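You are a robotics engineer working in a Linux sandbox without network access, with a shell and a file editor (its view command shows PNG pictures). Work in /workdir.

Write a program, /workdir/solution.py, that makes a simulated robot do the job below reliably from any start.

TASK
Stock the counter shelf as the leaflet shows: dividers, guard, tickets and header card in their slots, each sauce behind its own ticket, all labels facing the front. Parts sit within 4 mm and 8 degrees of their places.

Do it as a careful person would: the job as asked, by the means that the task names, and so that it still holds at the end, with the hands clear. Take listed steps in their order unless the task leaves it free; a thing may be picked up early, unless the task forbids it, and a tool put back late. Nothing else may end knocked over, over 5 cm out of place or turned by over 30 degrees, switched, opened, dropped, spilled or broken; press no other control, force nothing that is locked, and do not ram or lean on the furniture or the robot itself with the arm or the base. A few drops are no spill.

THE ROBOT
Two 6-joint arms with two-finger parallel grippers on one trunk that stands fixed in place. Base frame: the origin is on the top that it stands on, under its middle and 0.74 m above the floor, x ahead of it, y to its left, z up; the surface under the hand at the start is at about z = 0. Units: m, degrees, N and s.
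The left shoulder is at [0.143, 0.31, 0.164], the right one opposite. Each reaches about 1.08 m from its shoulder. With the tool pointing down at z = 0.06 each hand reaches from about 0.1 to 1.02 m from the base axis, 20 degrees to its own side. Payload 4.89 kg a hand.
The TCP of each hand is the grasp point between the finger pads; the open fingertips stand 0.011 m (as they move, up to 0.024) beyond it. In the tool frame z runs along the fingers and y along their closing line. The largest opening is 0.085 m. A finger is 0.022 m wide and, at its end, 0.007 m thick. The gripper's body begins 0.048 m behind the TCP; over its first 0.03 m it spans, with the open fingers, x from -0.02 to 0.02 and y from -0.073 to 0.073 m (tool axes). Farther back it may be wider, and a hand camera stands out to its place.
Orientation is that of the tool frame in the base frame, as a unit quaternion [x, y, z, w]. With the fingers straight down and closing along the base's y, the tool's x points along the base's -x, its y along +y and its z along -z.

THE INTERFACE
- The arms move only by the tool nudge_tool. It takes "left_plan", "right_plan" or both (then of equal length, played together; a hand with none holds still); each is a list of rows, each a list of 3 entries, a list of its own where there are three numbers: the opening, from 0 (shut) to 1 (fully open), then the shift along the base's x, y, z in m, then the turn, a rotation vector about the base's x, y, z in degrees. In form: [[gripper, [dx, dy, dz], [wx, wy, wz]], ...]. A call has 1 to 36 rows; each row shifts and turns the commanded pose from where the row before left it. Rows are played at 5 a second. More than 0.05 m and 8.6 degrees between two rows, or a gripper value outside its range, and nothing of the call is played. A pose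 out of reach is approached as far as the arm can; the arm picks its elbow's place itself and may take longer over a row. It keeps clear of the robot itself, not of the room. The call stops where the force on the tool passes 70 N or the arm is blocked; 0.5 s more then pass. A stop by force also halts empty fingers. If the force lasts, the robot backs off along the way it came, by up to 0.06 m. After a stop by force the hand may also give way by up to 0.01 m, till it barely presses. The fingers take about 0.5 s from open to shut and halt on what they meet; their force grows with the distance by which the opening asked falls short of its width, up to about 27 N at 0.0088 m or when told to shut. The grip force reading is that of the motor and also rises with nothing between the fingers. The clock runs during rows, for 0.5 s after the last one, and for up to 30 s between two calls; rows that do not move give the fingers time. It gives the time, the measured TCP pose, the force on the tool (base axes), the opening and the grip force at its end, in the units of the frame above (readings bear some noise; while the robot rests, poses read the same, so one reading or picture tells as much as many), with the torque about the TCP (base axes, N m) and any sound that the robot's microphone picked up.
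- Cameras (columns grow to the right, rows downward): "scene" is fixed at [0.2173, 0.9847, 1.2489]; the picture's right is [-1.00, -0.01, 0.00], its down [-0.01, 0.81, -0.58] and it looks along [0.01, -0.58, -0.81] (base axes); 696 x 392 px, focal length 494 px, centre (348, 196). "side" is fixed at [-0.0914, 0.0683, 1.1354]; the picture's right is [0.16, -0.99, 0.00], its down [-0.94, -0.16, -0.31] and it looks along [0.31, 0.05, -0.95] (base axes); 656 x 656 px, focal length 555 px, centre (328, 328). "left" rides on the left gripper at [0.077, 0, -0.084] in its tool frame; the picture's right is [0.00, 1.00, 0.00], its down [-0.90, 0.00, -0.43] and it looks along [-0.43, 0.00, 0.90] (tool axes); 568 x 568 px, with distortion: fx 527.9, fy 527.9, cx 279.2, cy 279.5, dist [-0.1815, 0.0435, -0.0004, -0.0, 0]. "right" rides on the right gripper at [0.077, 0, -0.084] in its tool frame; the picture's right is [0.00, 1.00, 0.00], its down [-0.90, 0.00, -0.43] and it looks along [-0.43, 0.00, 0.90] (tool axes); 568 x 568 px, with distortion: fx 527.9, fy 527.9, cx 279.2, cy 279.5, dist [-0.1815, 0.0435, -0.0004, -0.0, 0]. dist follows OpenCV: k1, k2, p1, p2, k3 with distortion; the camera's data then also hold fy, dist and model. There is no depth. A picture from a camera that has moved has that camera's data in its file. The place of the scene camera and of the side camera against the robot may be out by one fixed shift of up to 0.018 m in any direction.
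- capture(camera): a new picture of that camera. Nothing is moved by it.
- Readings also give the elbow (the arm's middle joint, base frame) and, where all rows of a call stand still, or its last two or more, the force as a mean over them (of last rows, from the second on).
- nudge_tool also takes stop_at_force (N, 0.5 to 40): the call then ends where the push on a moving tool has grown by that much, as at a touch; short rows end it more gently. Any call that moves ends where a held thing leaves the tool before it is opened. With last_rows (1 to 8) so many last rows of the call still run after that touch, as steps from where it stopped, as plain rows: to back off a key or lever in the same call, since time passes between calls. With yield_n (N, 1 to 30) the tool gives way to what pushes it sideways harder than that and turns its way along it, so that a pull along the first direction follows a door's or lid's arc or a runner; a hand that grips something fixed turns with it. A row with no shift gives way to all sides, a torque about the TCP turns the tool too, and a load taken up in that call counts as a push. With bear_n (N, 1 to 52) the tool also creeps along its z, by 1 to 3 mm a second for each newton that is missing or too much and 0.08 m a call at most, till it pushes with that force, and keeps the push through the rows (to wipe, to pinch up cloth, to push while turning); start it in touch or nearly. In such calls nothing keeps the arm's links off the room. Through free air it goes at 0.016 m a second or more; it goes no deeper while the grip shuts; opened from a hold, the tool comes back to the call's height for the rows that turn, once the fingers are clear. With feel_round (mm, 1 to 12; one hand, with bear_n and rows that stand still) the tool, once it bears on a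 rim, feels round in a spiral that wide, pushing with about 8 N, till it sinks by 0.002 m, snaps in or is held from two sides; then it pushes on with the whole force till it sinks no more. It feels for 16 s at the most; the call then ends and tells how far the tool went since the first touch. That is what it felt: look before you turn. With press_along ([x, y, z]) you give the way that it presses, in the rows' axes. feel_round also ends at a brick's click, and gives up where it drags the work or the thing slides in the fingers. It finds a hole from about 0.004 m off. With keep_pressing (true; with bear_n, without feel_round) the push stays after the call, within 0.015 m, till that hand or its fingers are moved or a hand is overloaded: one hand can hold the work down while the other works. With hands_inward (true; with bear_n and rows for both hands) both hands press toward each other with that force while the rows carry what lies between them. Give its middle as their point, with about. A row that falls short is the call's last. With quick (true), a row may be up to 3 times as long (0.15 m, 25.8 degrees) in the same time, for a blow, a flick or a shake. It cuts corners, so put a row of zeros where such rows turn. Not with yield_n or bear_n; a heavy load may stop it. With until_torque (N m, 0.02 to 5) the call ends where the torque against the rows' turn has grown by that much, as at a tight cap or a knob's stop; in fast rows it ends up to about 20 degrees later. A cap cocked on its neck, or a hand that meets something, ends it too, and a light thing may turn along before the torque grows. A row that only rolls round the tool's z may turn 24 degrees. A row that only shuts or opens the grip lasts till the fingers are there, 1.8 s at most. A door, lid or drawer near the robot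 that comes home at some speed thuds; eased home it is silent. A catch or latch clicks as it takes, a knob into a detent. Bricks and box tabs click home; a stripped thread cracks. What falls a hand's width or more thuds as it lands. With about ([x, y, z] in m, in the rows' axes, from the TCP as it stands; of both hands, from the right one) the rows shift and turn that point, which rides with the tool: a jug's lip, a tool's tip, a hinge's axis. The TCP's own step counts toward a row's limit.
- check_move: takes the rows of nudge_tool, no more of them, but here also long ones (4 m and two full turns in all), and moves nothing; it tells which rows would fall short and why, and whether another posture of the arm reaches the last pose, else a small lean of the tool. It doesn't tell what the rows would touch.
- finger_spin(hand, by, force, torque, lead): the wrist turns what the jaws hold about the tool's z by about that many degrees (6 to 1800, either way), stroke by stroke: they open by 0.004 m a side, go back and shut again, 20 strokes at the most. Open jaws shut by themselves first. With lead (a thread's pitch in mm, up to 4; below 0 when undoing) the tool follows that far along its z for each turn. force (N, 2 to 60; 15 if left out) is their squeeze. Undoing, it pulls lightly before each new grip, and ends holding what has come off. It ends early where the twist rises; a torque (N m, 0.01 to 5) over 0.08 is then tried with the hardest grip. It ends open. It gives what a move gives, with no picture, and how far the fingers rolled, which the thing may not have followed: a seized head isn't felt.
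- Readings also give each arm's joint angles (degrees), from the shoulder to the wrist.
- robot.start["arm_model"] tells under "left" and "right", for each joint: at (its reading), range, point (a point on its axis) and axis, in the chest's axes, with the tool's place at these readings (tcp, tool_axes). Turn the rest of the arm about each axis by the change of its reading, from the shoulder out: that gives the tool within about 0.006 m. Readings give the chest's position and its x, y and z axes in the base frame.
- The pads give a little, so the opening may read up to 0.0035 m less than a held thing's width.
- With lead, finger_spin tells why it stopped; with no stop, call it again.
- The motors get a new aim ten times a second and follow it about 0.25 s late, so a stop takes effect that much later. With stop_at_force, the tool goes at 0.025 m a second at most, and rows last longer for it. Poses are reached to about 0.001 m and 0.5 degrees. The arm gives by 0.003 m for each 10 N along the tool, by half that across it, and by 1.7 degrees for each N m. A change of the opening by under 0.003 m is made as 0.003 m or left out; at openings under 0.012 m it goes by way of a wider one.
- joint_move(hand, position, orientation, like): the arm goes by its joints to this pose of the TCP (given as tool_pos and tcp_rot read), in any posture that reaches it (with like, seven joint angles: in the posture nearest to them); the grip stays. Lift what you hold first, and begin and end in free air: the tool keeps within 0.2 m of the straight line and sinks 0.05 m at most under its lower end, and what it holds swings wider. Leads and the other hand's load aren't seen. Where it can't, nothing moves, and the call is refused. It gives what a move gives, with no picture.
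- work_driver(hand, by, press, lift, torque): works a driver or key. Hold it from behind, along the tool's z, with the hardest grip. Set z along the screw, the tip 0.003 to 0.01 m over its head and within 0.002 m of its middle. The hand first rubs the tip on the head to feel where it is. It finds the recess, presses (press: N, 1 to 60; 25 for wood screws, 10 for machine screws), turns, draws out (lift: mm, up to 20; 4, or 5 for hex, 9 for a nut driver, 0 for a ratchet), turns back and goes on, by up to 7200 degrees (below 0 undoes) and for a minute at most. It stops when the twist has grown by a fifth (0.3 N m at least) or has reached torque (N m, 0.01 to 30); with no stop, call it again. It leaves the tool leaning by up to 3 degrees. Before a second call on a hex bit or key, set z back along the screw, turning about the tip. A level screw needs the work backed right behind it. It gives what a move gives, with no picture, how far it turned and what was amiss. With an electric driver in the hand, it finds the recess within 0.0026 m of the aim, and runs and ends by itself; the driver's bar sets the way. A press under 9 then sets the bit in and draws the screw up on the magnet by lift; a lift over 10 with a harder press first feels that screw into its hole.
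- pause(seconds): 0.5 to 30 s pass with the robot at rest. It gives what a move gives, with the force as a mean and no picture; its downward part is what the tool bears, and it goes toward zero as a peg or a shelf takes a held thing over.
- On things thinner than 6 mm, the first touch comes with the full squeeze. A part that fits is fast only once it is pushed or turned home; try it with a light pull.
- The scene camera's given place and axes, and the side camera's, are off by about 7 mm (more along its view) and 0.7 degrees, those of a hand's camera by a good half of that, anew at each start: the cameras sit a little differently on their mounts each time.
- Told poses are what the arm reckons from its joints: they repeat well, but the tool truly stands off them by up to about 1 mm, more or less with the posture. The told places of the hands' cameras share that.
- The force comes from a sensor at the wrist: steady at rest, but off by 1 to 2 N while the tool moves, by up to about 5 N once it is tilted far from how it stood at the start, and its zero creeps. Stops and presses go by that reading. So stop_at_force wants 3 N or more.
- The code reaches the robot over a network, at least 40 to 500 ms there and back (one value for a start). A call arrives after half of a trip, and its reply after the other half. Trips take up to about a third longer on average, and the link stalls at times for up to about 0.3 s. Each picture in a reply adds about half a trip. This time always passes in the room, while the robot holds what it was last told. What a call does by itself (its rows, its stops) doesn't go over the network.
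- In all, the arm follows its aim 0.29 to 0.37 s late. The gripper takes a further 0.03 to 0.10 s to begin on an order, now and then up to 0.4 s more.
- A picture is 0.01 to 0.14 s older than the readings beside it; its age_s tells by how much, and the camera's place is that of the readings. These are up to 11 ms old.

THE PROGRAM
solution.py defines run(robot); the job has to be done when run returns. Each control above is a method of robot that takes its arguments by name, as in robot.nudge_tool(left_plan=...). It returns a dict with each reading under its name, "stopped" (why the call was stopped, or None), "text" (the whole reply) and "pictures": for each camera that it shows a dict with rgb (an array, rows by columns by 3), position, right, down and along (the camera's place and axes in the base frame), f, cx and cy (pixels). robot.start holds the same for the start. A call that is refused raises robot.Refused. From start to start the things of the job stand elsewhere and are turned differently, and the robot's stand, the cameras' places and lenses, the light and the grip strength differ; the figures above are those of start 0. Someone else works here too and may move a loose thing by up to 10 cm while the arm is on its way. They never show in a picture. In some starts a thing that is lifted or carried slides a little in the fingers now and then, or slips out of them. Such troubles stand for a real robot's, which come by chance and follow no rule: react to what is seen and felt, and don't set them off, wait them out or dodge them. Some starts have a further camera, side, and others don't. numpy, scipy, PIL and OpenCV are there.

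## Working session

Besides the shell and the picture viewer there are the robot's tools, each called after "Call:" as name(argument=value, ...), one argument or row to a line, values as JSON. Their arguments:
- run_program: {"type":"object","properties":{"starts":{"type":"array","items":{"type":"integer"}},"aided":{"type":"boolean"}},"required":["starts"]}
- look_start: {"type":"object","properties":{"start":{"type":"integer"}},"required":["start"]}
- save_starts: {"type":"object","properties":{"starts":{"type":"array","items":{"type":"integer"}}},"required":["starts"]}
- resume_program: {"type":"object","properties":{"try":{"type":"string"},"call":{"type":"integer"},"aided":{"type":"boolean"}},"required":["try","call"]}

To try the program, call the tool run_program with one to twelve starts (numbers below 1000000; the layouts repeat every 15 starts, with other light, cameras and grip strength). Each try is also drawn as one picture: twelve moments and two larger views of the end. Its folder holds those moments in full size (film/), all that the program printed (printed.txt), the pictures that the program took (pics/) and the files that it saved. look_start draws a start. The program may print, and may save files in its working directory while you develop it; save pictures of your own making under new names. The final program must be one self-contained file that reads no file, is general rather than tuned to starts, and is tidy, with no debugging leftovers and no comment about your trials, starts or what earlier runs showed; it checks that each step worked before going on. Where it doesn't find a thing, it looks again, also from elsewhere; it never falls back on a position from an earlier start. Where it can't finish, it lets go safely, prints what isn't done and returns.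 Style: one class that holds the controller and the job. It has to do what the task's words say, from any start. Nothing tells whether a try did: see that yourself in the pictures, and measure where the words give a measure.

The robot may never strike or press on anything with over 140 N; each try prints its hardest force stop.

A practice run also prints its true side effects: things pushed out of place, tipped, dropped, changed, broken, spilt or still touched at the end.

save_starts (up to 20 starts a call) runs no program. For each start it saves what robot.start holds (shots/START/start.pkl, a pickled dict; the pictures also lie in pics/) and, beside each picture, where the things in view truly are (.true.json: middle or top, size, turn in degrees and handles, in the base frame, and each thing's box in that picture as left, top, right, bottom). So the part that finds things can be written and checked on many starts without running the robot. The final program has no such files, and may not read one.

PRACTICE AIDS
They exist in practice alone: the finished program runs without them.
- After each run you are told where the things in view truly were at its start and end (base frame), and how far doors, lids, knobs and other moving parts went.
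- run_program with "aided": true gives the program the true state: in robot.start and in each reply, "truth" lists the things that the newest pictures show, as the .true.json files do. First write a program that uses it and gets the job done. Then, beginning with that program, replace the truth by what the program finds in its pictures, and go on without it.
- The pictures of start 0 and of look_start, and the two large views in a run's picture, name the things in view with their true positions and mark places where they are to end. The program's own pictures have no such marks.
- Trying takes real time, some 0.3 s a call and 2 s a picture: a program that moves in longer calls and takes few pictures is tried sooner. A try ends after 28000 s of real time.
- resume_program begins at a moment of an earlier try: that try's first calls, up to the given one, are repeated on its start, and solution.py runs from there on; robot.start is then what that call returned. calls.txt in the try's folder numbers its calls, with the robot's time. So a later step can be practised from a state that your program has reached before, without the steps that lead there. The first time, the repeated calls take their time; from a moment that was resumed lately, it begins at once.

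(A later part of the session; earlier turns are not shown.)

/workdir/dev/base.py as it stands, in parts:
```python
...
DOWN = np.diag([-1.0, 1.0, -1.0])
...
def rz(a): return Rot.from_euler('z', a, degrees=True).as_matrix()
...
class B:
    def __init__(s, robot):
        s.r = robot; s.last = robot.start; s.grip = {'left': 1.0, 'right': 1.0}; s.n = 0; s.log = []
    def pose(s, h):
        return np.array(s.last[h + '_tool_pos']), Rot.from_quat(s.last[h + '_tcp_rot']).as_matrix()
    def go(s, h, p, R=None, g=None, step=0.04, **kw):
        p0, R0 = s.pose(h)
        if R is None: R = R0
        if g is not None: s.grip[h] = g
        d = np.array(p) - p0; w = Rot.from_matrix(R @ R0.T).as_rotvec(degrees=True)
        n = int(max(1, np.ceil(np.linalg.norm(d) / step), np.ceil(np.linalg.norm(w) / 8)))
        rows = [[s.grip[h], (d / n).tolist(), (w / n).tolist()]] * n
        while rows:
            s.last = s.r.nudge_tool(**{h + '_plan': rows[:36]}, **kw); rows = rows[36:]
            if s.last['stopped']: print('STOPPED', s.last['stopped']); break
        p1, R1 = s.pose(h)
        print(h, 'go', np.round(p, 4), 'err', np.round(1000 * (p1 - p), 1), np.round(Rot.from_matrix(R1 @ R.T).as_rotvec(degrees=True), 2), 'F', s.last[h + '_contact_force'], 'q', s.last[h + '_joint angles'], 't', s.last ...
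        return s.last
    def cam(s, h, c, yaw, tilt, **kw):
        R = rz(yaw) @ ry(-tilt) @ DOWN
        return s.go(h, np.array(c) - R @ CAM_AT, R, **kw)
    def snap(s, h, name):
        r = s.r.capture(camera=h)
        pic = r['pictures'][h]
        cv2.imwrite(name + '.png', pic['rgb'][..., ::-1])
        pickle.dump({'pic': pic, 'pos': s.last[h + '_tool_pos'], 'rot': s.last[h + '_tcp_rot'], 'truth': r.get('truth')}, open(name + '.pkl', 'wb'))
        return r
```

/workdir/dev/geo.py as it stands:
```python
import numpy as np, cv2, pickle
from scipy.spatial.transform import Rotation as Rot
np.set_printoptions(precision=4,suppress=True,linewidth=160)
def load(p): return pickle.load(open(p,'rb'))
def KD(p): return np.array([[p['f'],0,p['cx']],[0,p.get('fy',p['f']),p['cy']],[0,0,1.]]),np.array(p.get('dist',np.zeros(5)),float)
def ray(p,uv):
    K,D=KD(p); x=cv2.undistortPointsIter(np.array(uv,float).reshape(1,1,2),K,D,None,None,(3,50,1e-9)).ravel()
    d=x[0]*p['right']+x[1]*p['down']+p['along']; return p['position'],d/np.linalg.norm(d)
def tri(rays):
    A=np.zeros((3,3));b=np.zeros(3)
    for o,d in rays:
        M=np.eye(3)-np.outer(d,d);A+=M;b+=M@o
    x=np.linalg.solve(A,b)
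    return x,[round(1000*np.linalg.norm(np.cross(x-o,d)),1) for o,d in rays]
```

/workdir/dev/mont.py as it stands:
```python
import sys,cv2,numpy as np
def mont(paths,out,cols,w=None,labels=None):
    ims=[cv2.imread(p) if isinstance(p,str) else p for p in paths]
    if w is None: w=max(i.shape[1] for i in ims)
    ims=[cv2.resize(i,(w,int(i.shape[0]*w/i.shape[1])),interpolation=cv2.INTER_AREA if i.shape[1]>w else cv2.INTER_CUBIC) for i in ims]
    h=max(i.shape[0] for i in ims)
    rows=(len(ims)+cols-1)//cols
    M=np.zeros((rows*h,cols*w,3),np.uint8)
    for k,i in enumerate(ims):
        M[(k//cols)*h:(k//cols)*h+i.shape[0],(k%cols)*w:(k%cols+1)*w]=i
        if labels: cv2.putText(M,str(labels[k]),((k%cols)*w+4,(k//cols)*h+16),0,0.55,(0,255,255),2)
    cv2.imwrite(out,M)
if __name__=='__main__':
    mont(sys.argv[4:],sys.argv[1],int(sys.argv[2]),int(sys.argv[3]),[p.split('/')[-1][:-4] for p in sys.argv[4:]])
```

View /workdir/dev/m0.png

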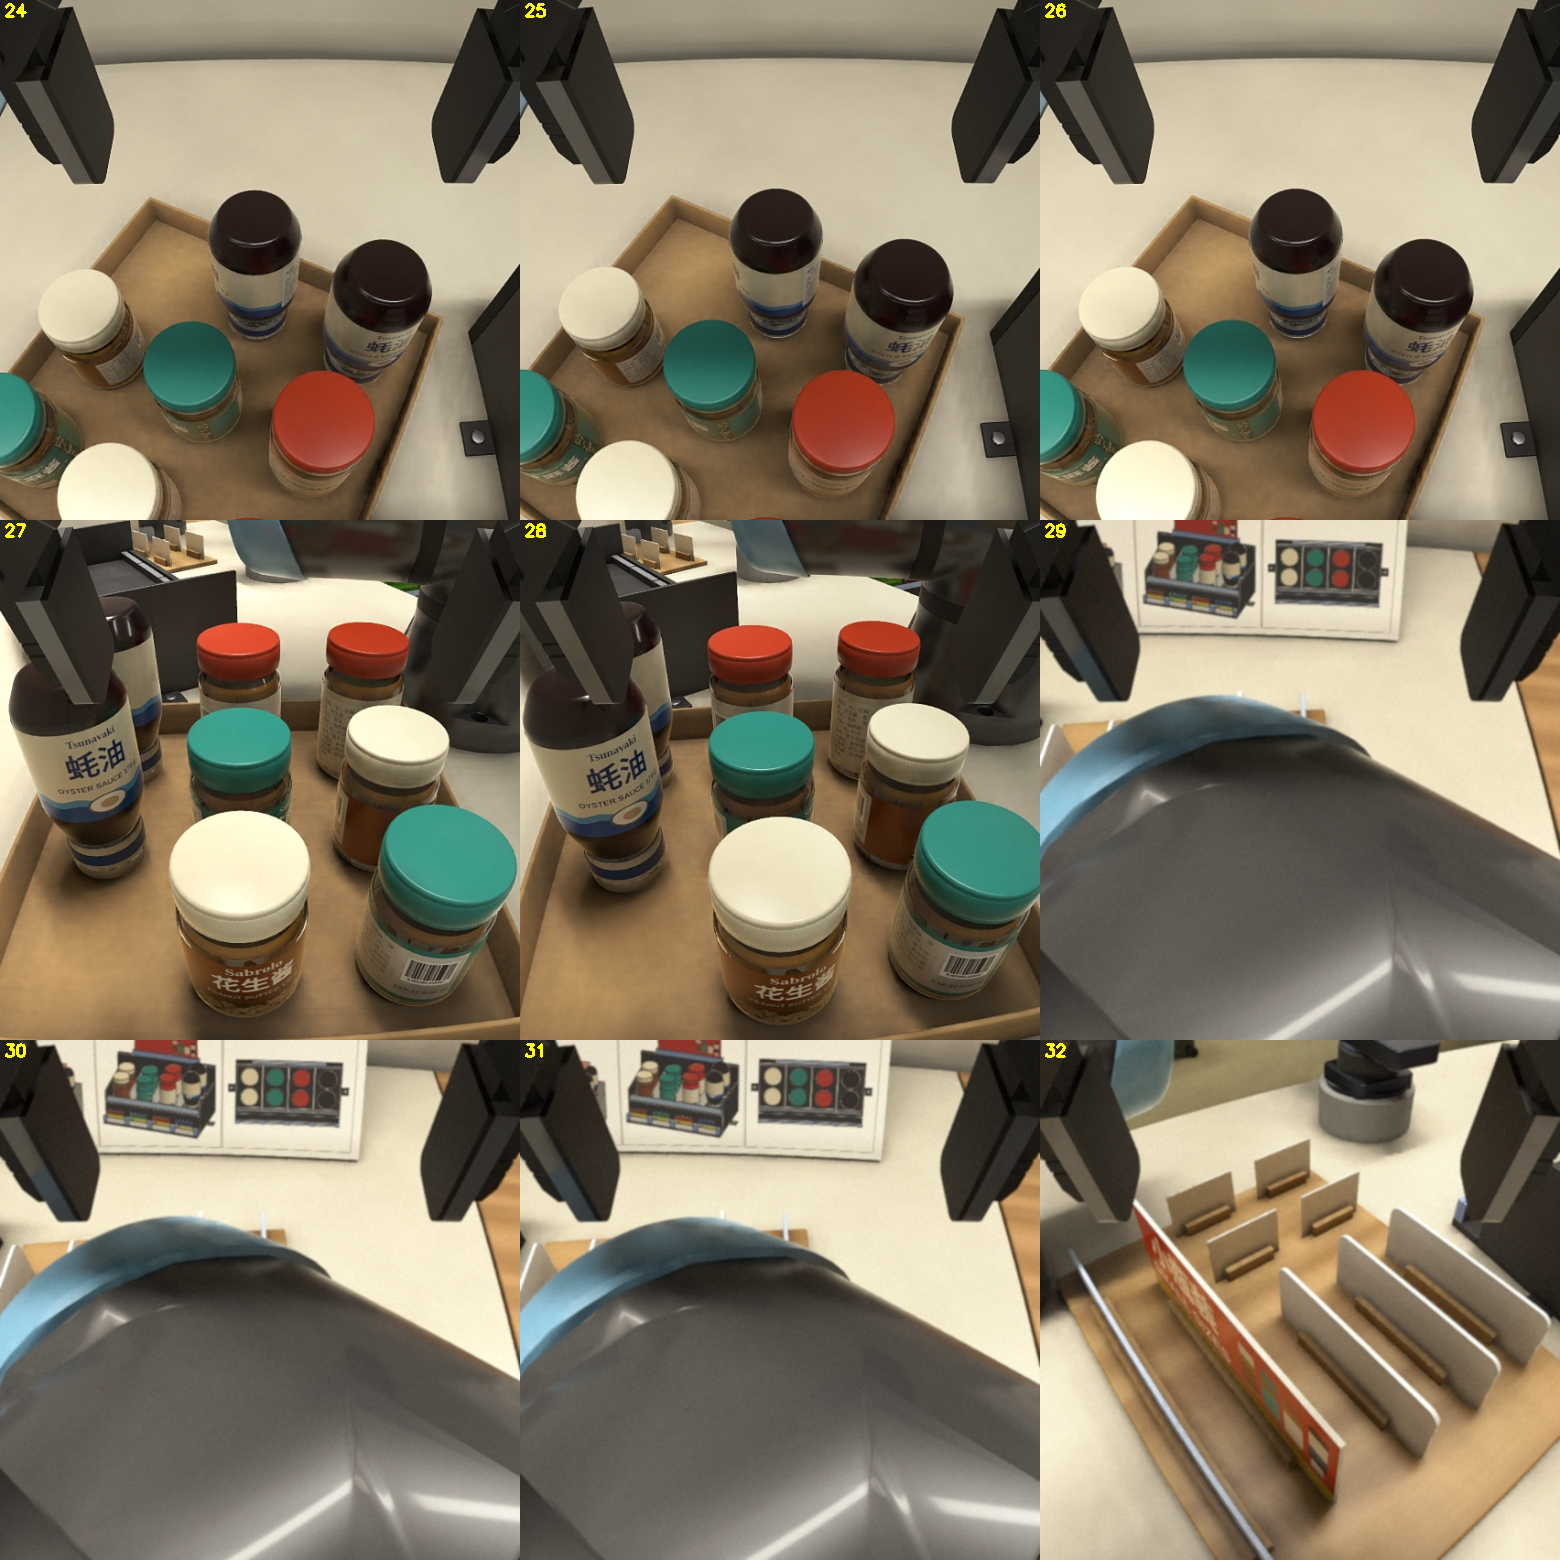

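View /workdir/dev/m1.png

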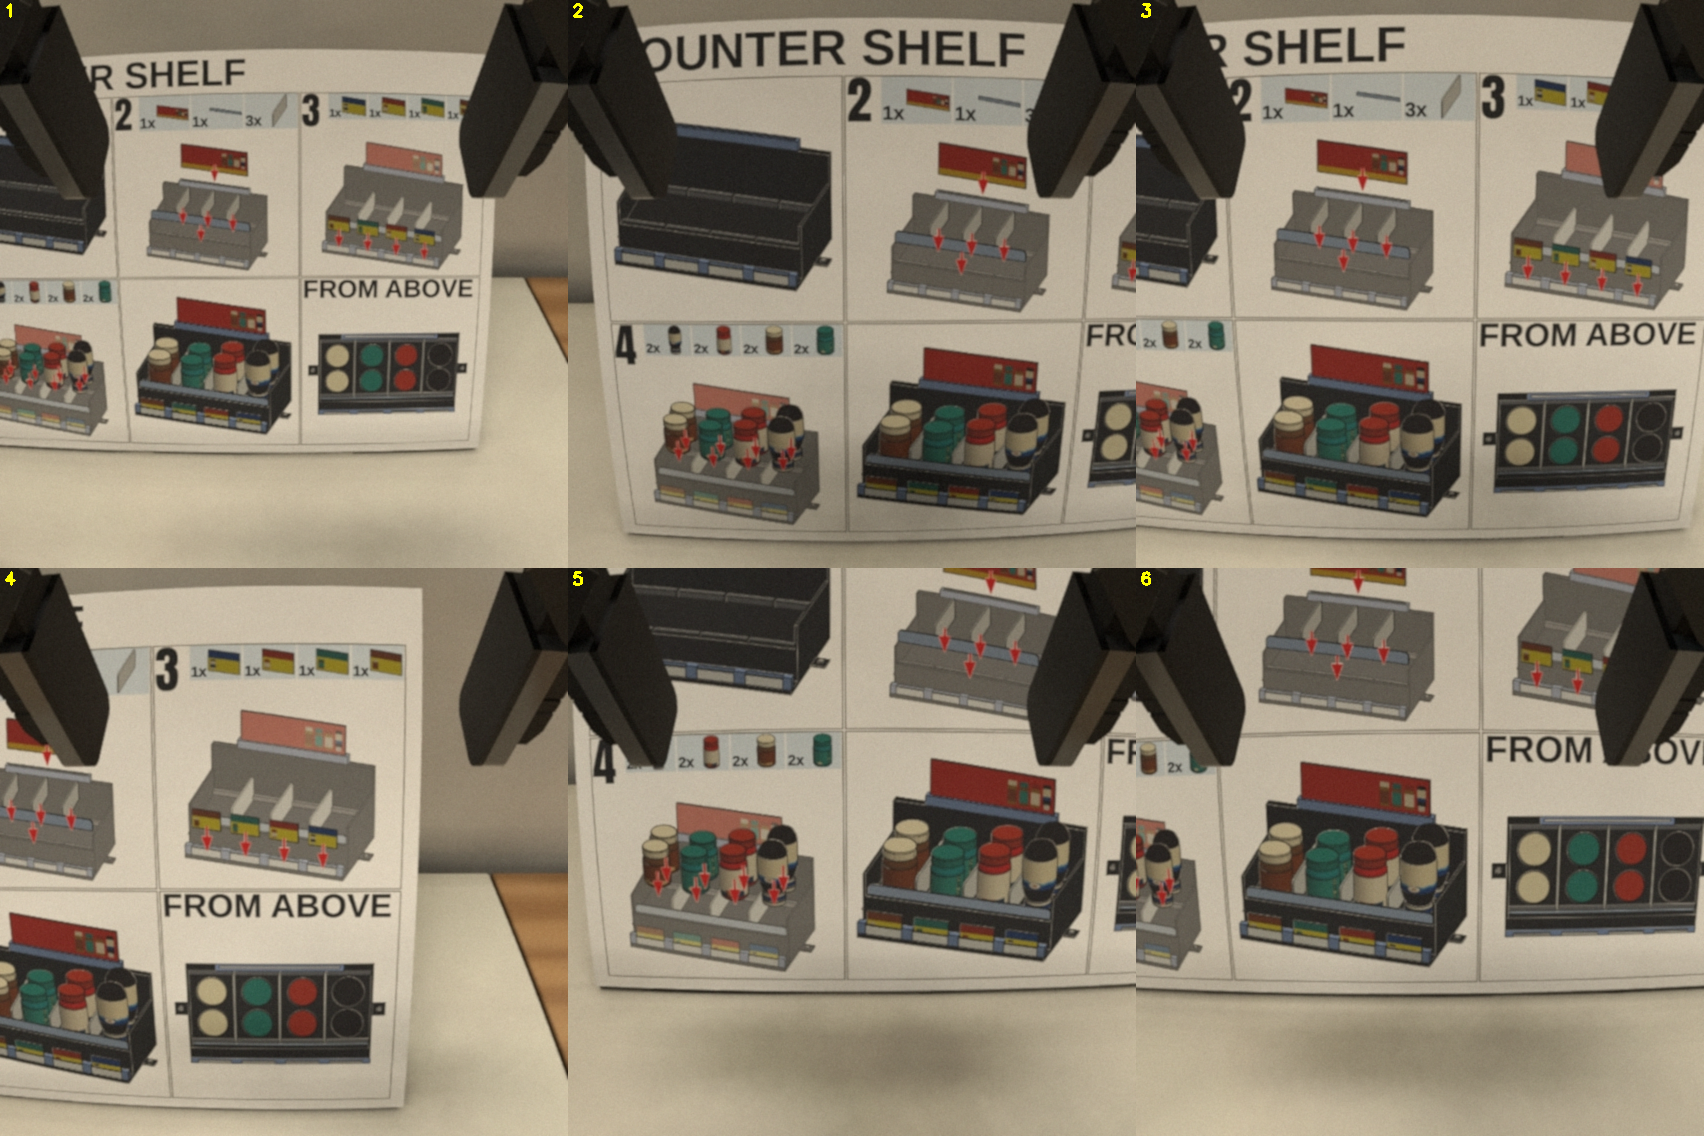

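```bash
cd /workdir; python3 - <<'E'
import sys;sys.path.insert(0,'dev')
from geo import *
from mont import *
import json,glob
ims=[]
for i,(x0,y0,x1,y1) in {4:(170,380,400,510),3:(340,375,560,505),1:(295,320,480,425)}.items():
    p=load(f'runs/003_start0/a{i}.pkl')['pic'];K,D=KD(p)
    K2=K.copy();K2[:2]*=5
    mx,my=cv2.initUndistortRectifyMap(K,D,None,K2,(568*5,568*5),cv2.CV_32FC1)
    im=cv2.remap(p['rgb'][...,::-1],mx,my,cv2.INTER_CUBIC)[::-1,::-1]
    im=(255*(im/255.)**0.7).astype(np.uint8)
    c=im[y0*5:min(y1*5+60,2840),max(0,x0*5-20):min(2840,x1*5+60)].copy();ims.append(c);print(c.shape)
    cv2.imwrite(f'dev/l{i}.png',c)
for s in range(20):
    T={}
    for f in glob.glob(f'shots/{s}/pics/*.true.json'):
        for t in json.load(open(f))['things']: T[(t['name'],tuple(t['centre']))]=t
    st=load(f'shots/{s}/start.pkl')
    g=[t for t in T.values() if 'guard' in t['name']]
    j=sorted([(t['name'][6:9],t['centre'][:2],t['yaw']) for t in T.values() if 'small' in t['name']])
    print(s,'guard',g and (g[0]['centre'][:2],g[0]['yaw']),'L',np.round(st['left_tool_pos'],2),st['left_joint angles'][0],'R',np.round(st['right_tool_pos'],2),st['right_joint angles'][0],list(st['pictures']))
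    print('    ',[ (a,b,c) for a,b,c in j if a in('ses','oys')])
E
```

```text
(710, 1230, 3)
(710, 1160, 3)
(585, 1005, 3)
0 guard ([0.236, -0.302], 8.0) L [0.37 0.48 0.41] -37.1 R [ 0.51 -0.28  0.27] 0.5 ['scene', 'right', 'left', 'side']
     [('oys', [0.382, 0.437], -173.0), ('ses', [0.28, 0.579], -68.0), ('ses', [0.312, 0.474], -138.0)]
1 guard ([0.359, -0.436], 17.0) L [0.53 0.29 0.33] -0.6 R [ 0.53 -0.18  0.37] 11.8 ['scene', 'right', 'left', 'side']
     [('oys', [0.478, 0.401], -125.0), ('ses', [0.304, 0.421], -20.0), ('ses', [0.404, 0.374], -90.0)]
2 guard ([0.204, -0.319], -1.0) L [0.44 0.49 0.33] -30.9 R [ 0.5  -0.17  0.33] 14.3 ['scene', 'right', 'left', 'side']
     [('oys', [0.418, 0.427], -171.0), ('ses', [0.312, 0.565], -66.0), ('ses', [0.348, 0.461], -136.0)]
3 guard ([0.32, -0.364], -16.0) L [0.47 0.31 0.32] -3.2 R [ 0.56 -0.05  0.34] 24.3 ['scene', 'right', 'left', 'side']
     [('oys', [0.494, 0.431], -134.0), ('ses', [0.325, 0.477], -29.0), ('ses', [0.417, 0.416], -99.0)]
4 guard ([0.266, -0.34], -10.0) L [0.2  0.78 0.33] -89.0 R [ 0.56 -0.02  0.31] 26.9 ['scene', 'right', 'left', 'side']
     [('oys', [0.43, 0.437], -141.0), ('ses', [0.27, 0.505], -36.0), ('ses', [0.352, 0.432], -106.0)]
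5 guard ([0.363, -0.489], 20.0) L [0.61 0.24 0.33] 5.2 R [ 0.48 -0.28  0.37] 0.4 ['scene', 'right', 'left', 'side']
     [('oys', [0.392, 0.268], -152.0), ('ses', [0.246, 0.365], -47.0), ('ses', [0.314, 0.278], -117.0)]
6 guard ([0.298, -0.465], 4.0) L [0.52 0.2  0.38] 10.4 R [ 0.51 -0.28  0.38] 0.5 ['scene', 'right', 'left', 'side']
     [('oys', [0.383, 0.354], -130.0), ('ses', [0.212, 0.39], -25.0), ('ses', [0.307, 0.334], -95.0)]
7 guard ([0.324, -0.556], -14.0) L [0.56 0.08 0.36] 21.9 R [ 0.51 -0.28  0.36] 0.4 ['scene', 'right', 'left', 'side']
     [('oys', [0.331, 0.227], -141.0), ('ses', [0.169, 0.293], -36.0), ('ses', [0.253, 0.221], -106.0)]
8 guard ([0.321, -0.486], -4.0) L [0.53 0.19 0.38] 10.8 R [ 0.53 -0.19  0.35] 10.9 ['scene', 'right', 'left', 'side']
     [('oys', [0.378, 0.338], -142.0), ('ses', [0.218, 0.408], -37.0), ('ses', [0.3, 0.334], -107.0)]
9 guard ([0.306, -0.486], -3.0) L [0.52 0.2  0.32] 9.8 R [ 0.58 -0.23  0.32] 5.7 ['scene', 'right', 'left', 'side']
     [('oys', [0.388, 0.312], -138.0), ('ses', [0.223, 0.37], -33.0), ('ses', [0.311, 0.302], -103.0)]
10 guard ([0.306, -0.554], -13.0) L [ 0.56 -0.01  0.36] 28.9 R [ 0.19 -0.78  0.36] -91.1 ['scene', 'right', 'left', 'side']
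     [('oys', [0.304, 0.183], -142.0), ('ses', [0.145, 0.254], -37.0), ('ses', [0.226, 0.18], -107.0)]
11 guard ([0.349, -0.411], 0.0) L [0.5  0.25 0.32] 4.4 R [ 0.55 -0.13  0.35] 17.2 ['scene', 'right', 'left', 'side']
     [('oys', [0.407, 0.349], -140.0), ('ses', [0.244, 0.413], -35.0), ('ses', [0.329, 0.342], -105.0)]
12 guard ([0.323, -0.495], -15.0) L [0.5  0.25 0.37] 4.7 R [ 0.57 -0.21  0.35] 8.6 ['scene', 'right', 'left', 'side']
     [('oys', [0.396, 0.3], -166.0), ('ses', [0.278, 0.428], -61.0), ('ses', [0.323, 0.327], -131.0)]
13 guard ([0.321, -0.547], 4.0) L [ 0.39 -0.    0.38] 37.7 R [ 0.19 -0.78  0.35] -90.9 ['scene', 'right', 'left', 'side']
     [('oys', [0.326, 0.197], -132.0), ('ses', [0.157, 0.237], -27.0), ('ses', [0.25, 0.179], -97.0)]
14 guard ([0.383, -0.389], 25.0) L [0.54 0.4  0.34] -14.0 R [ 0.47 -0.08  0.4 ] 24.9 ['scene', 'right', 'left', 'side']
     [('oys', [0.511, 0.341], -170.0), ('ses', [0.402, 0.477], -65.0), ('ses', [0.44, 0.373], -135.0)]
15 guard ([0.236, -0.302], 8.0) L [0.44 0.61 0.33] -45.2 R [ 0.51 -0.28  0.32] 0.5 ['scene', 'right', 'left', 'side']
     [('oys', [0.382, 0.437], -173.0), ('ses', [0.28, 0.579], -68.0), ('ses', [0.312, 0.474], -138.0)]
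16 guard ([0.359, -0.436], 17.0) L [0.47 0.31 0.36] -2.8 R [ 0.46 -0.12  0.38] 21.3 ['scene', 'right', 'left', 'side']
     [('oys', [0.478, 0.401], -125.0), ('ses', [0.304, 0.421], -20.0), ('ses', [0.404, 0.374], -90.0)]
17 guard ([0.204, -0.319], -1.0) L [0.54 0.54 0.38] -29.7 R [ 0.5  -0.17  0.38] 14.3 ['scene', 'right', 'left', 'side']
     [('oys', [0.418, 0.427], -171.0), ('ses', [0.312, 0.565], -66.0), ('ses', [0.348, 0.461], -136.0)]
18 guard ([0.32, -0.364], -16.0) L [0.57 0.48 0.4 ] -22.3 R [ 0.56 -0.04  0.36] 25.0 ['scene', 'right', 'left', 'side']
     [('oys', [0.494, 0.431], -134.0), ('ses', [0.325, 0.477], -29.0), ('ses', [0.417, 0.416], -99.0)]
19 guard ([0.266, -0.34], -10.0) L [0.59 0.53 0.38] -25.8 R [ 0.47 -0.03  0.42] 29.7 ['scene', 'right', 'left', 'side']
     [('oys', [0.43, 0.437], -141.0), ('ses', [0.27, 0.505], -36.0), ('ses', [0.352, 0.432], -106.0)]
```

View /workdir/dev/l4.png

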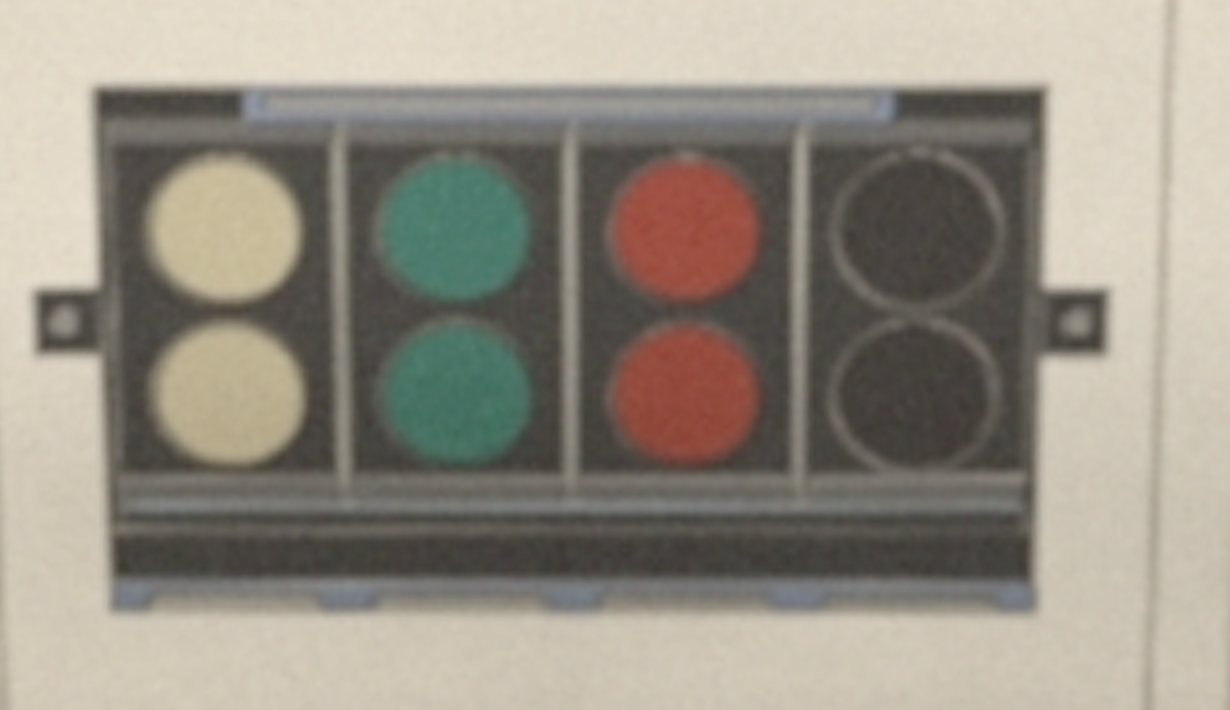

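View /workdir/dev/m_side.png

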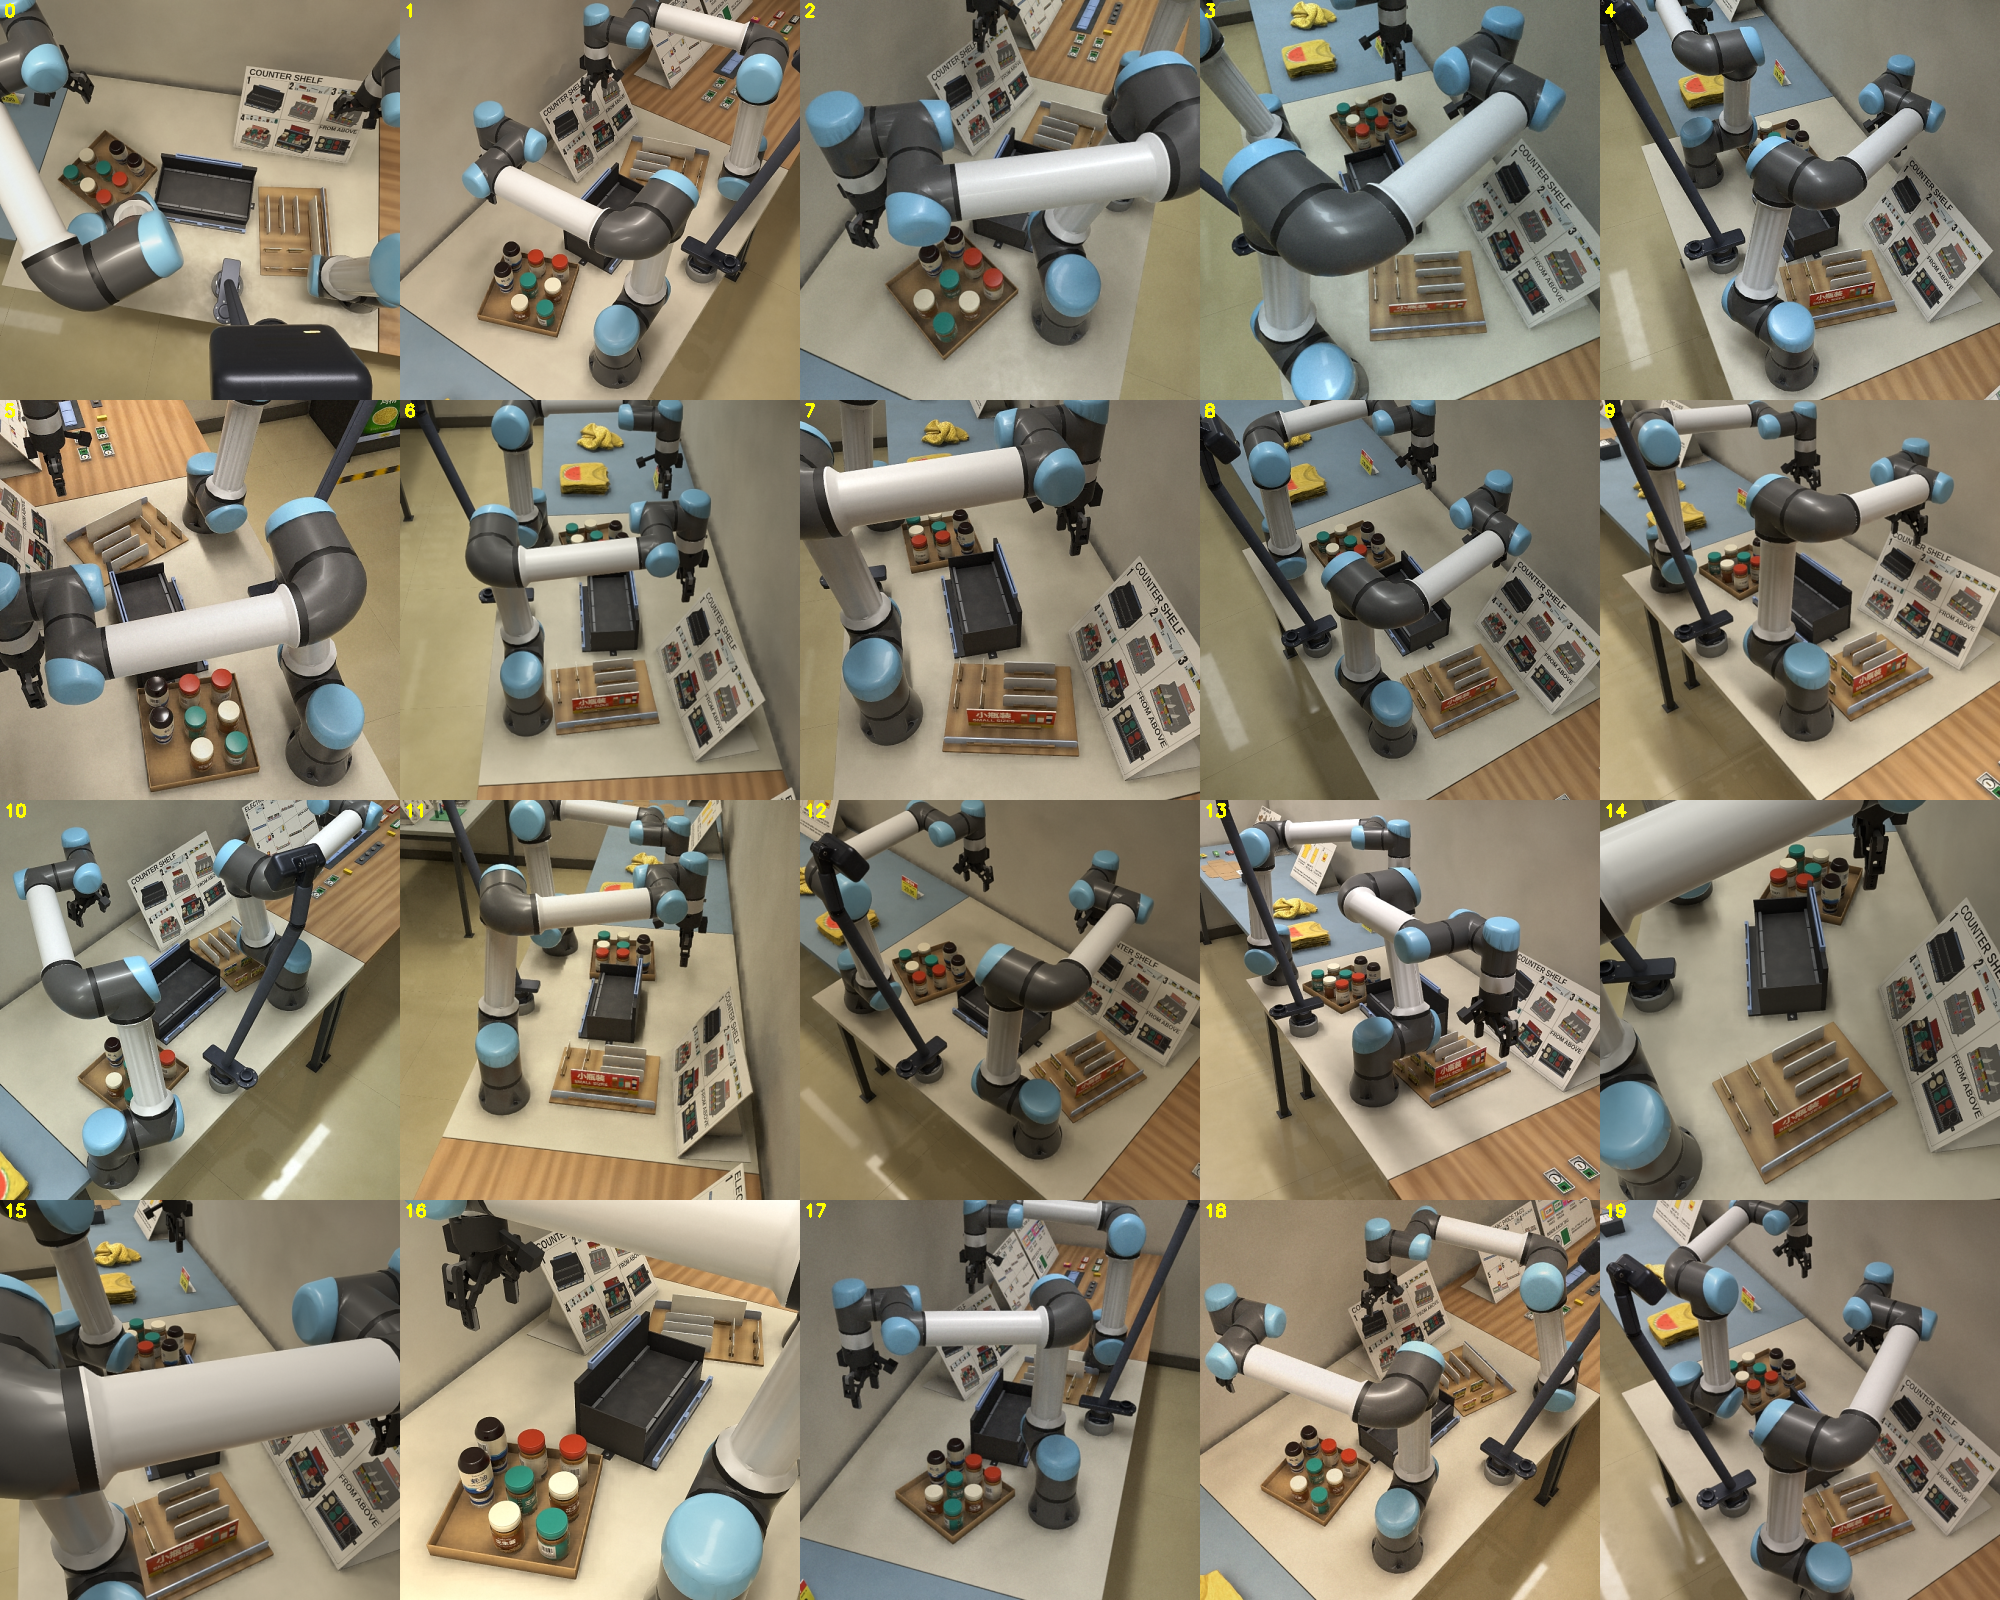

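```bash
cd /workdir; head -c 2500 runs/005_start0/printed.txt; echo ......; head -c 2500 runs/007_start6/printed.txt; echo ....; python3 - <<'E'
import pickle,numpy as np
st=pickle.load(open('shots/0/start.pkl','rb'))
print([k for k in st]); print(st['arm_model']['right'])
E
```

```text
left go [0.45 0.5  0.35] err [-0.4 -0.3 -0.3] [ 0.    0.23 -0.11] F [-0.1, -0.1, 1.0] q [-31.2, -15.9, 0.0, 103.0, 87.0, 90.1, -31.3] t 1.3 []
right go [0.29 0.1  0.25] err [ 0.6 -1.5 -0.1] [0. 0. 0.] F [0.0, 0.0, 0.1] q [52.4, 9.5, 0.0, 93.9, 103.4, 90.0, 52.4] t 5.2 []
zero cum [0. 0. 0.] meas-cum [-0.5 -0.2 -0.1] [-0.11  0.    0.  ] [52.5, 9.6, 0.0, 93.8, 103.3, 90.0, 52.5] [0.1, 0.0, 0.4] 6.8
zero cum [0. 0. 0.] meas-cum [-0.4 -0.2 -0.1] [-0.11  0.    0.  ] [52.5, 9.6, 0.0, 93.8, 103.4, 90.0, 52.5] [0.1, 0.2, 0.2] 7.6
zero cum [0. 0. 0.] meas-cum [-0.4 -0.2 -0.1] [-0.11  0.    0.  ] [52.5, 9.6, 0.0, 93.8, 103.4, 90.0, 52.5] [0.2, 0.1, 0.2] 8.5
zero10 cum [0. 0. 0.] meas-cum [-0.4 -0.2 -0.1] [-0.11  0.    0.  ] [52.5, 9.6, 0.0, 93.8, 103.4, 90.0, 52.5] [-0.1, 0.1, 0.2] 11.1
[0.2896, 0.0998, 0.2499] [0.0, 1.0, -0.001, 0.0] [0.1, -0.1, -0.1]
[0.2896, 0.0998, 0.2499] [0.0, 1.0, -0.001, 0.0] [-0.1, -0.3, 0.3]
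+y cum [0.  0.3 0. ] meas-cum [-0.4 -0.5 -0.1] [-0.11  0.    0.  ] [52.5, 9.6, 0.0, 93.8, 103.3, 90.0, 52.5] [0.2, 0.0, 0.2] 15.1
+y cum [0.  0.6 0. ] meas-cum [-0.4 -0.8 -0.1] [-0.11  0.    0.  ] [52.5, 9.6, 0.0, 93.8, 103.4, 90.0, 52.5] [0.0, 0.1, 0.4] 15.9
+y cum [0.  0.9 0. ] meas-cum [-0.6 -0.3 -0.1] [-0.11  0.    0.  ] [52.6, 9.8, 0.0, 93.6, 103.3, 90.0, 52.6] [-0.3, -0.5, -0.3] 16.8
+y cum [0.  1.2 0. ] meas-cum [-0.5 -0.6 -0.1] [-0.11  0.    0.  ] [52.6, 9.7, 0.0, 93.6, 103.3, 90.0, 52.6] [-0.2, -0.5, -0.5] 17.6
+y cum [0.  1.5 0. ] meas-cum [-0.5 -0.9 -0.1] [-0.11  0.    0.  ] [52.6, 9.7, 0.0, 93.6, 103.3, 90.0, 52.6] [-0.2, -0.3, -0.2] 18.4
+y cum [0.  1.8 0. ] meas-cum [-0.5 -0.1 -0.3] [-0.11  0.    0.  ] [52.7, 9.9, 0.0, 93.5, 103.3, 90.0, 52.7] [-0.3, -0.3, 0.1] 19.3
+y cum [0.  2.1 0. ] meas-cum [-0.5 -0.4 -0.2] [-0.11  0.    0.  ] [52.7, 9.9, 0.0, 93.5, 103.3, 90.0, 52.7] [-0.4, -0.5, 0.2] 20.1
+y cum [0.  2.4 0. ] meas-cum [-0.5 -0.7 -0.2] [-0.11  0.    0.  ] [52.7, 9.9, 0.0, 93.5, 103.3, 90.0, 52.7] [-0.3, -0.4, 0.2] 20.9
-y cum [0.  2.1 0. ] meas-cum [-0.5 -0.4 -0.2] [-0.11  0.    0.  ] [52.7, 9.9, 0.0, 93.5, 103.3, 90.0, 52.7] [0.1, -0.2, 0.2] 21.8
-y cum [0.  1.8 0. ] meas-cum [-0.5 -0.1 -0.2] [-0.11  0.    0.  ] [52.7, 9.9, 0.0, 93.5, 103.3, 90.0, 52.7] [-0.1, 0.0, 0.1] 22.6
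-y cum [0.  1.5 0. ] meas-cum [-0.6 -1.  -0.1] [0. 0. 0.] [52.6, 9.7, 0.0, 93.7, 103.3, 90.0, 52.6] [-0.1, -0.3, 0.4] 23.4
-y cum [0.  1.2 0. ] meas-cum [-0.7 -0.7 -0.1] [-0.11  0.    0.  ] [52.6, 9.8, 0.0, 93.6, 103.3, 90.0, 52.6] [0.0, -0.1, 0.0] 24.3
-y cum ......
[0.295, -0.42, 0.046]
left go [0.45 0.5  0.35] err [-0.6 -0.2 -0.3] [-0.23 -0.11  0.  ] F [-0.4, -0.1, -0.4] q [-31.4, -16.1, 0.0, 103.3, 87.2, 89.8, -31.5] t 2.6 []
right [-11.0, -5.3] None [([0.298, -0.465, 0.022], 4.0, 0), ([0.295, -0.42, 0.046], 4.0, 0), ([0.156, -0.371, 0.028], -86.0, 0)]
right [-25.7, -5.5] None [([0.298, -0.465, 0.022], 4.0, 0), ([0.295, -0.42, 0.046], 4.0, 0), ([0.156, -0.371, 0.028], -86.0, 0)]
right [-40.9, -5.5] None [([0.298, -0.465, 0.022], 4.0, 0), ([0.295, -0.42, 0.046], 4.0, 0), ([0.156, -0.371, 0.028], -86.0, 0)]
right [-51.1, -5.5] None [([0.298, -0.465, 0.022], 4.0, 0), ([0.295, -0.42, 0.046], 4.0, 0), ([0.156, -0.371, 0.028], -86.0, 0)]
right [-60.8, -5.4] None [([0.298, -0.465, 0.022], 4.0, 0), ([0.295, -0.42, 0.046], 4.0, 0), ([0.156, -0.371, 0.028], -86.0, 0)]
right [-64.0, -5.5] None [([0.298, -0.465, 0.022], 4.0, 0), ([0.295, -0.42, 0.046], 4.0, 0), ([0.156, -0.371, 0.028], -86.0, 0)]
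right [-66.7, -5.1] None [([0.298, -0.465, 0.022], 4.0, 0), ([0.295, -0.42, 0.046], 4.0, 0), ([0.156, -0.371, 0.028], -86.0, 0)]
right [-69.9, -5.5] None [([0.298, -0.465, 0.022], 4.0, 0), ([0.295, -0.42, 0.046], 4.0, 0), ([0.156, -0.371, 0.028], -86.0, 0)]
right [-72.9, -5.5] None [([0.298, -0.465, 0.022], 4.0, 0), ([0.295, -0.42, 0.046], 4.0, 0), ([0.156, -0.371, 0.028], -86.0, 0)]
right [-75.9, -5.5] None [([0.298, -0.465, 0.022], 4.0, 0), ([0.295, -0.42, 0.046], 4.0, 0), ([0.156, -0.371, 0.028], -86.0, 0)]
right [-78.9, -5.3] None [([0.298, -0.465, 0.022], 4.0, 0), ([0.295, -0.42, 0.046], 4.0, 0), ([0.156, -0.371, 0.028], -86.0, 0)]
right [-81.8, -5.3] None [([0.298, -0.465, 0.022], 4.0, 0), ([0.295, -0.423, 0.046], 4.0, 5), ([0.156, -0.371, 0.028], -86.0, 0)]
right [-84.9, -5.6] None [([0.298, -0.465, 0.022], 4.0, 0), ([0.295, -0.425, 0.046], 4.0, 9), ([0.156, -0.371, 0.028], -86.0, 0)]
right [-88.0, -5.5] None [([0.298, -0.467, 0.022], 5.0, 0), ([0.294, -0.429, 0.049], 5.0, 12), ([0.155, -0.373, 0.028], -85.0, 0)]
right [-90.8, -5.3] None [([0.299, -0.469, 0.022], 5.0, 0), ([0.292, -0.433, 0.053], 5.0, 15), ([0.155, -0.376, 0.028], -85.0, 0)]
right [-94.1, -5.4] None [([0.299, -0.47, 0.022], 6.0, 0), ([0.29, -0.436, 0.057], 5.0, 20), ([0.154, -0.377, 0.028], -85.0, 0)]
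right [-96.9, -5.4] None [([0.299, -0.47, 0.022], 6.0, 0), ([0.288, -0.439, 0.061], 5.0, 25), ([0.154, -0.377, 0.028], -85.0, 0)]
right [-99.8, -5.4] None [([0.299, -0.47, 0.022], 6.0, 0), ([0.286, -0.441, 0.063], 5.0, 29), ([0.154, -0.377, 0.028], -85.0, 0)]
righ....
['stopped', 'text', 't', 'left_tool_pos', 'left_tcp_rot', 'left_contact_force', 'left_torque', 'left_opening', 'left_grip_force', 'left_joint angles', 'left_elbow', 'right_tool_pos', 'right_tcp_rot', 'right_contact_force', 'right_torque', 'right_opening', 'right_grip_force', 'right_joint angles', 'right_elbow', 'chest position', 'chest axes', 'pictures', 'arm_model']
{'at': [0.5, -4.1, 0.0, 105.04, 100.87, 90.0, 0.49], 'range': [[-170.0, 170.0], [-95.0, 112.0], [0.0, 0.0], [2.0, 164.0], [-66.0, 273.0], [-170.0, 170.0], [-175.0, 175.0]], 'point': [[0.06, -0.42, 0.0], [0.0588, -0.282, 0.0], [0.0588, -0.282, 0.0], [0.0295, -0.4133, 0.4239], [0.4144, -0.4099, 0.3496], [0.4133, -0.2829, 0.3496], [0.5132, -0.282, 0.2494]], 'axis': [[0.0, 0.0, 1.0], [-0.0087, 1.0, 0.0], [0.0, 0.0, 0.0], [-0.0087, 1.0, 0.0], [0.0087, -1.0, 0.0], [-1.0, -0.0087, 0.0012], [-0.0012, 0.0, -1.0]], 'slides': [False, False, False, False, False, False, False], 'tcp': [0.513, -0.282, 0.1074], 'tool_axes': [[-1.0, -0.0001, 0.0012], [-0.0001, 1.0, 0.0], [-0.0012, 0.0, -1.0]]}
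```

```bash
cd /workdir; cat > dev/kin.py <<'E'
import numpy as np
from scipy.spatial.transform import Rotation as Rot
UPPER,FORE,OFFS,WRIST,TOOL=0.425,0.392,0.138,0.1,0.242
BASE={'left':np.array([0.06,0.42,0.164]),'right':np.array([0.06,-0.42,0.164])}
SIDE={'left':-1,'right':1}
Z=np.array([0,0,1.])
OFFS=0.134
def ik(h,p,R):
    s=SIDE[h]; w=p-TOOL*R[:,2]-BASE[h]; rho=np.hypot(w[0],w[1])
    if rho<OFFS+0.005: return None
    phi=np.arctan2(w[1],w[0])-s*np.arcsin(OFFS/rho)
    r=np.array([np.cos(phi),np.sin(phi),0]); n=s*np.cross(Z,r)
    e=s*np.cross(R[:,2],n); e/=np.linalg.norm(e)
    a,b=(w-WRIST*e)@r,(w-WRIST*e)[2]; d=np.hypot(a,b)
    c=(d*d-UPPER**2-FORE**2)/(2*UPPER*FORE)
    if abs(c)>1: return None
    q4=np.arccos(c); q2=np.arctan2(a,b)-np.arctan2(FORE*np.sin(q4),UPPER+FORE*np.cos(q4))
    q5=q2+q4+np.pi/2-np.arctan2(e@r,e[2]); q6=np.arccos(R[:,2]@n)
    q7=s*np.arctan2(R[:,1]@e,-R[:,0]@e)
    return np.degrees([s*phi,q2,q4,q5,q6,q7])
def fk(h,q):
    s=SIDE[h];q1,q2,q4,q5,q6,q7=np.radians(q);r=np.array([np.cos(q1),s*np.sin(q1),0]);n=s*np.cross(Z,r)
    u=lambda a:np.sin(a)*r+np.cos(a)*Z
    e=u(q2+q4-q5+np.pi/2); z=np.cos(q6)*n+np.sin(q6)*s*np.cross(n,e)
    k=np.cross(z,e); x=-np.cos(q7)*e+s*np.sin(q7)*k; y=np.cross(z,x)
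    return BASE[h]+UPPER*u(q2)+FORE*u(q2+q4)+OFFS*n+WRIST*e+TOOL*z,np.c_[x,y,z]
if __name__=='__main__':
    for h in BASE:
        q=np.array([10,5,100,80,70,30.]);print(ik(h,*fk(h,q)))
E
python3 dev/kin.py
python3 - <<'E'
import re
s=open('/workdir/dev/base.py').read()
s=s.replace("s.n = 0; s.log = []","s.n = 0; s.log = []; s.aim = {h: s.pose(h) for h in ('left', 'right')}")
s=s.replace("p0, R0 = s.pose(h)\n        if R is None","p0, R0 = s.aim[h]\n        if R is None")
s=s.replace("        p1, R1 = s.pose(h)\n","        p1, R1 = s.pose(h); s.aim[h] = (p1, R1) if s.last['stopped'] else (np.array(p), R)\n")
s=s.replace("* n\n","* n + [[s.grip[h], [0, 0, 0], [0, 0, 0]]] * 2\n")
s=s.replace("'truth': r.get('truth')}","'truth': r.get('truth'), 'last': {k: v for k, v in s.last.items() if k not in ('pictures', 'arm_model')}}")
open('/workdir/dev/base.py','w').write(s)
E
cat dev/base.py dev/kin.py | sed '/^if __name__/,$d' > solution.py; cat >> solution.py <<'E'
def run(robot):
    b = B(robot)
    b.go('left', [0.42, 0.25, 0.40], rz(90) @ DOWN)
    b.cam('right', [0.42, -0.05, 0.45], 90, 64.6)
    for k, g in enumerate([1, 0.7, 0.15, 0.0]):
        b.go('left', [0.42, 0.25, 0.40], rz(90) @ DOWN, g=g); robot.pause(seconds=1); b.snap('right', f'g{k}')
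    for k, (yaw, g) in enumerate([(0, 0.0), (0, 1.0), (-90, 1.0)]):
        b.go('left', [0.42, 0.25, 0.40], rz(yaw) @ DOWN, g=g); robot.pause(seconds=1); b.snap('right', f'g{k+4}')
    b.go('left', [0.42, 0.35, 0.30], rz(0) @ DOWN); b.snap('right', 'g7')
    b.go('left', [0.42, 0.6, 0.35], DOWN)
    b.go('right', [0.5, -0.3, 0.35], DOWN)
    rng = np.random.default_rng(0); out = []
    def probe(h, poses, g):
        p, R = b.aim[h]; rows = []
        for p1, R1 in poses:
            rows.append([g, (p1 - p).tolist(), Rot.from_matrix(R1 @ R.T).as_rotvec(degrees=True).tolist()]); p, R = p1, R1
        try: t = robot.check_move(**{h + '_plan': rows})['text']
        except robot.Refused as e: t = 'REF ' + str(e)
        out.append((h, poses, g, t, {k: b.last[k + '_joint angles'] for k in BASE}, b.last[h + '_opening']))
        if len(out) % 60 == 1: print(t)
    def orient(maxtilt, yaw):
        a = rng.uniform(0, 2 * np.pi); t = maxtilt * rng.uniform() if rng.uniform() < 0.75 else 0
        return Rot.from_rotvec([t * np.cos(a), t * np.sin(a), 0], degrees=True).as_matrix() @ rz(yaw) @ DOWN
    for i in range(260):
        z = rng.uniform(0.02, 0.25) if i % 4 else rng.uniform(0.25, 0.5); R = orient(45, rng.uniform(-170, 130))
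        probe('right', [(np.array([0.06 + r, -0.42, z]), R) for r in np.r_[0.5, 0.42, 0.38, np.arange(0.34, 0.08, -0.008)]], 1.0)
    b.go('left', [0.3, 0.8, 0.4], rz(45) @ DOWN); b.go('left', [-0.2, 0.8, 0.4], rz(110) @ DOWN)
    print(b.last['left_joint angles'])
    for i in range(260):
        if i == 130: b.go('right', [0.5, -0.3, 0.35], DOWN, g=0.12)
        z = rng.uniform(0.02, 0.15); R = orient(40, rng.uniform(-80, 170)); az = np.radians(rng.uniform(-100, 0))
        if i % 3 == 0: az = np.radians(rng.uniform(-100, -70))
        probe('right', [(np.array([0.35, 0.1, z]), R)] + [(np.array([0.06 + r * np.cos(az), 0.42 + r * np.sin(az), z]), R) for r in np.r_[0.3, np.arange(0.26, 0.06, -0.006)]], b.grip['right'])
    for i in range(120):
        z = rng.uniform(0.02, 0.45); R = orient(30, rng.uniform(-80, 170)); y = rng.uniform(-0.15, 0.25)
        probe('right', [(np.array([x, y, z]), R) for x in np.r_[0.4, np.arange(0.28, -0.05, -0.01)]], b.grip['right'])
    pickle.dump(out, open('oracle.pkl', 'wb'))
E
```

```text
[ 10.   5. 100.  80.  70. -30.]
[ 10.   5. 100.  80.  70. -30.]
```

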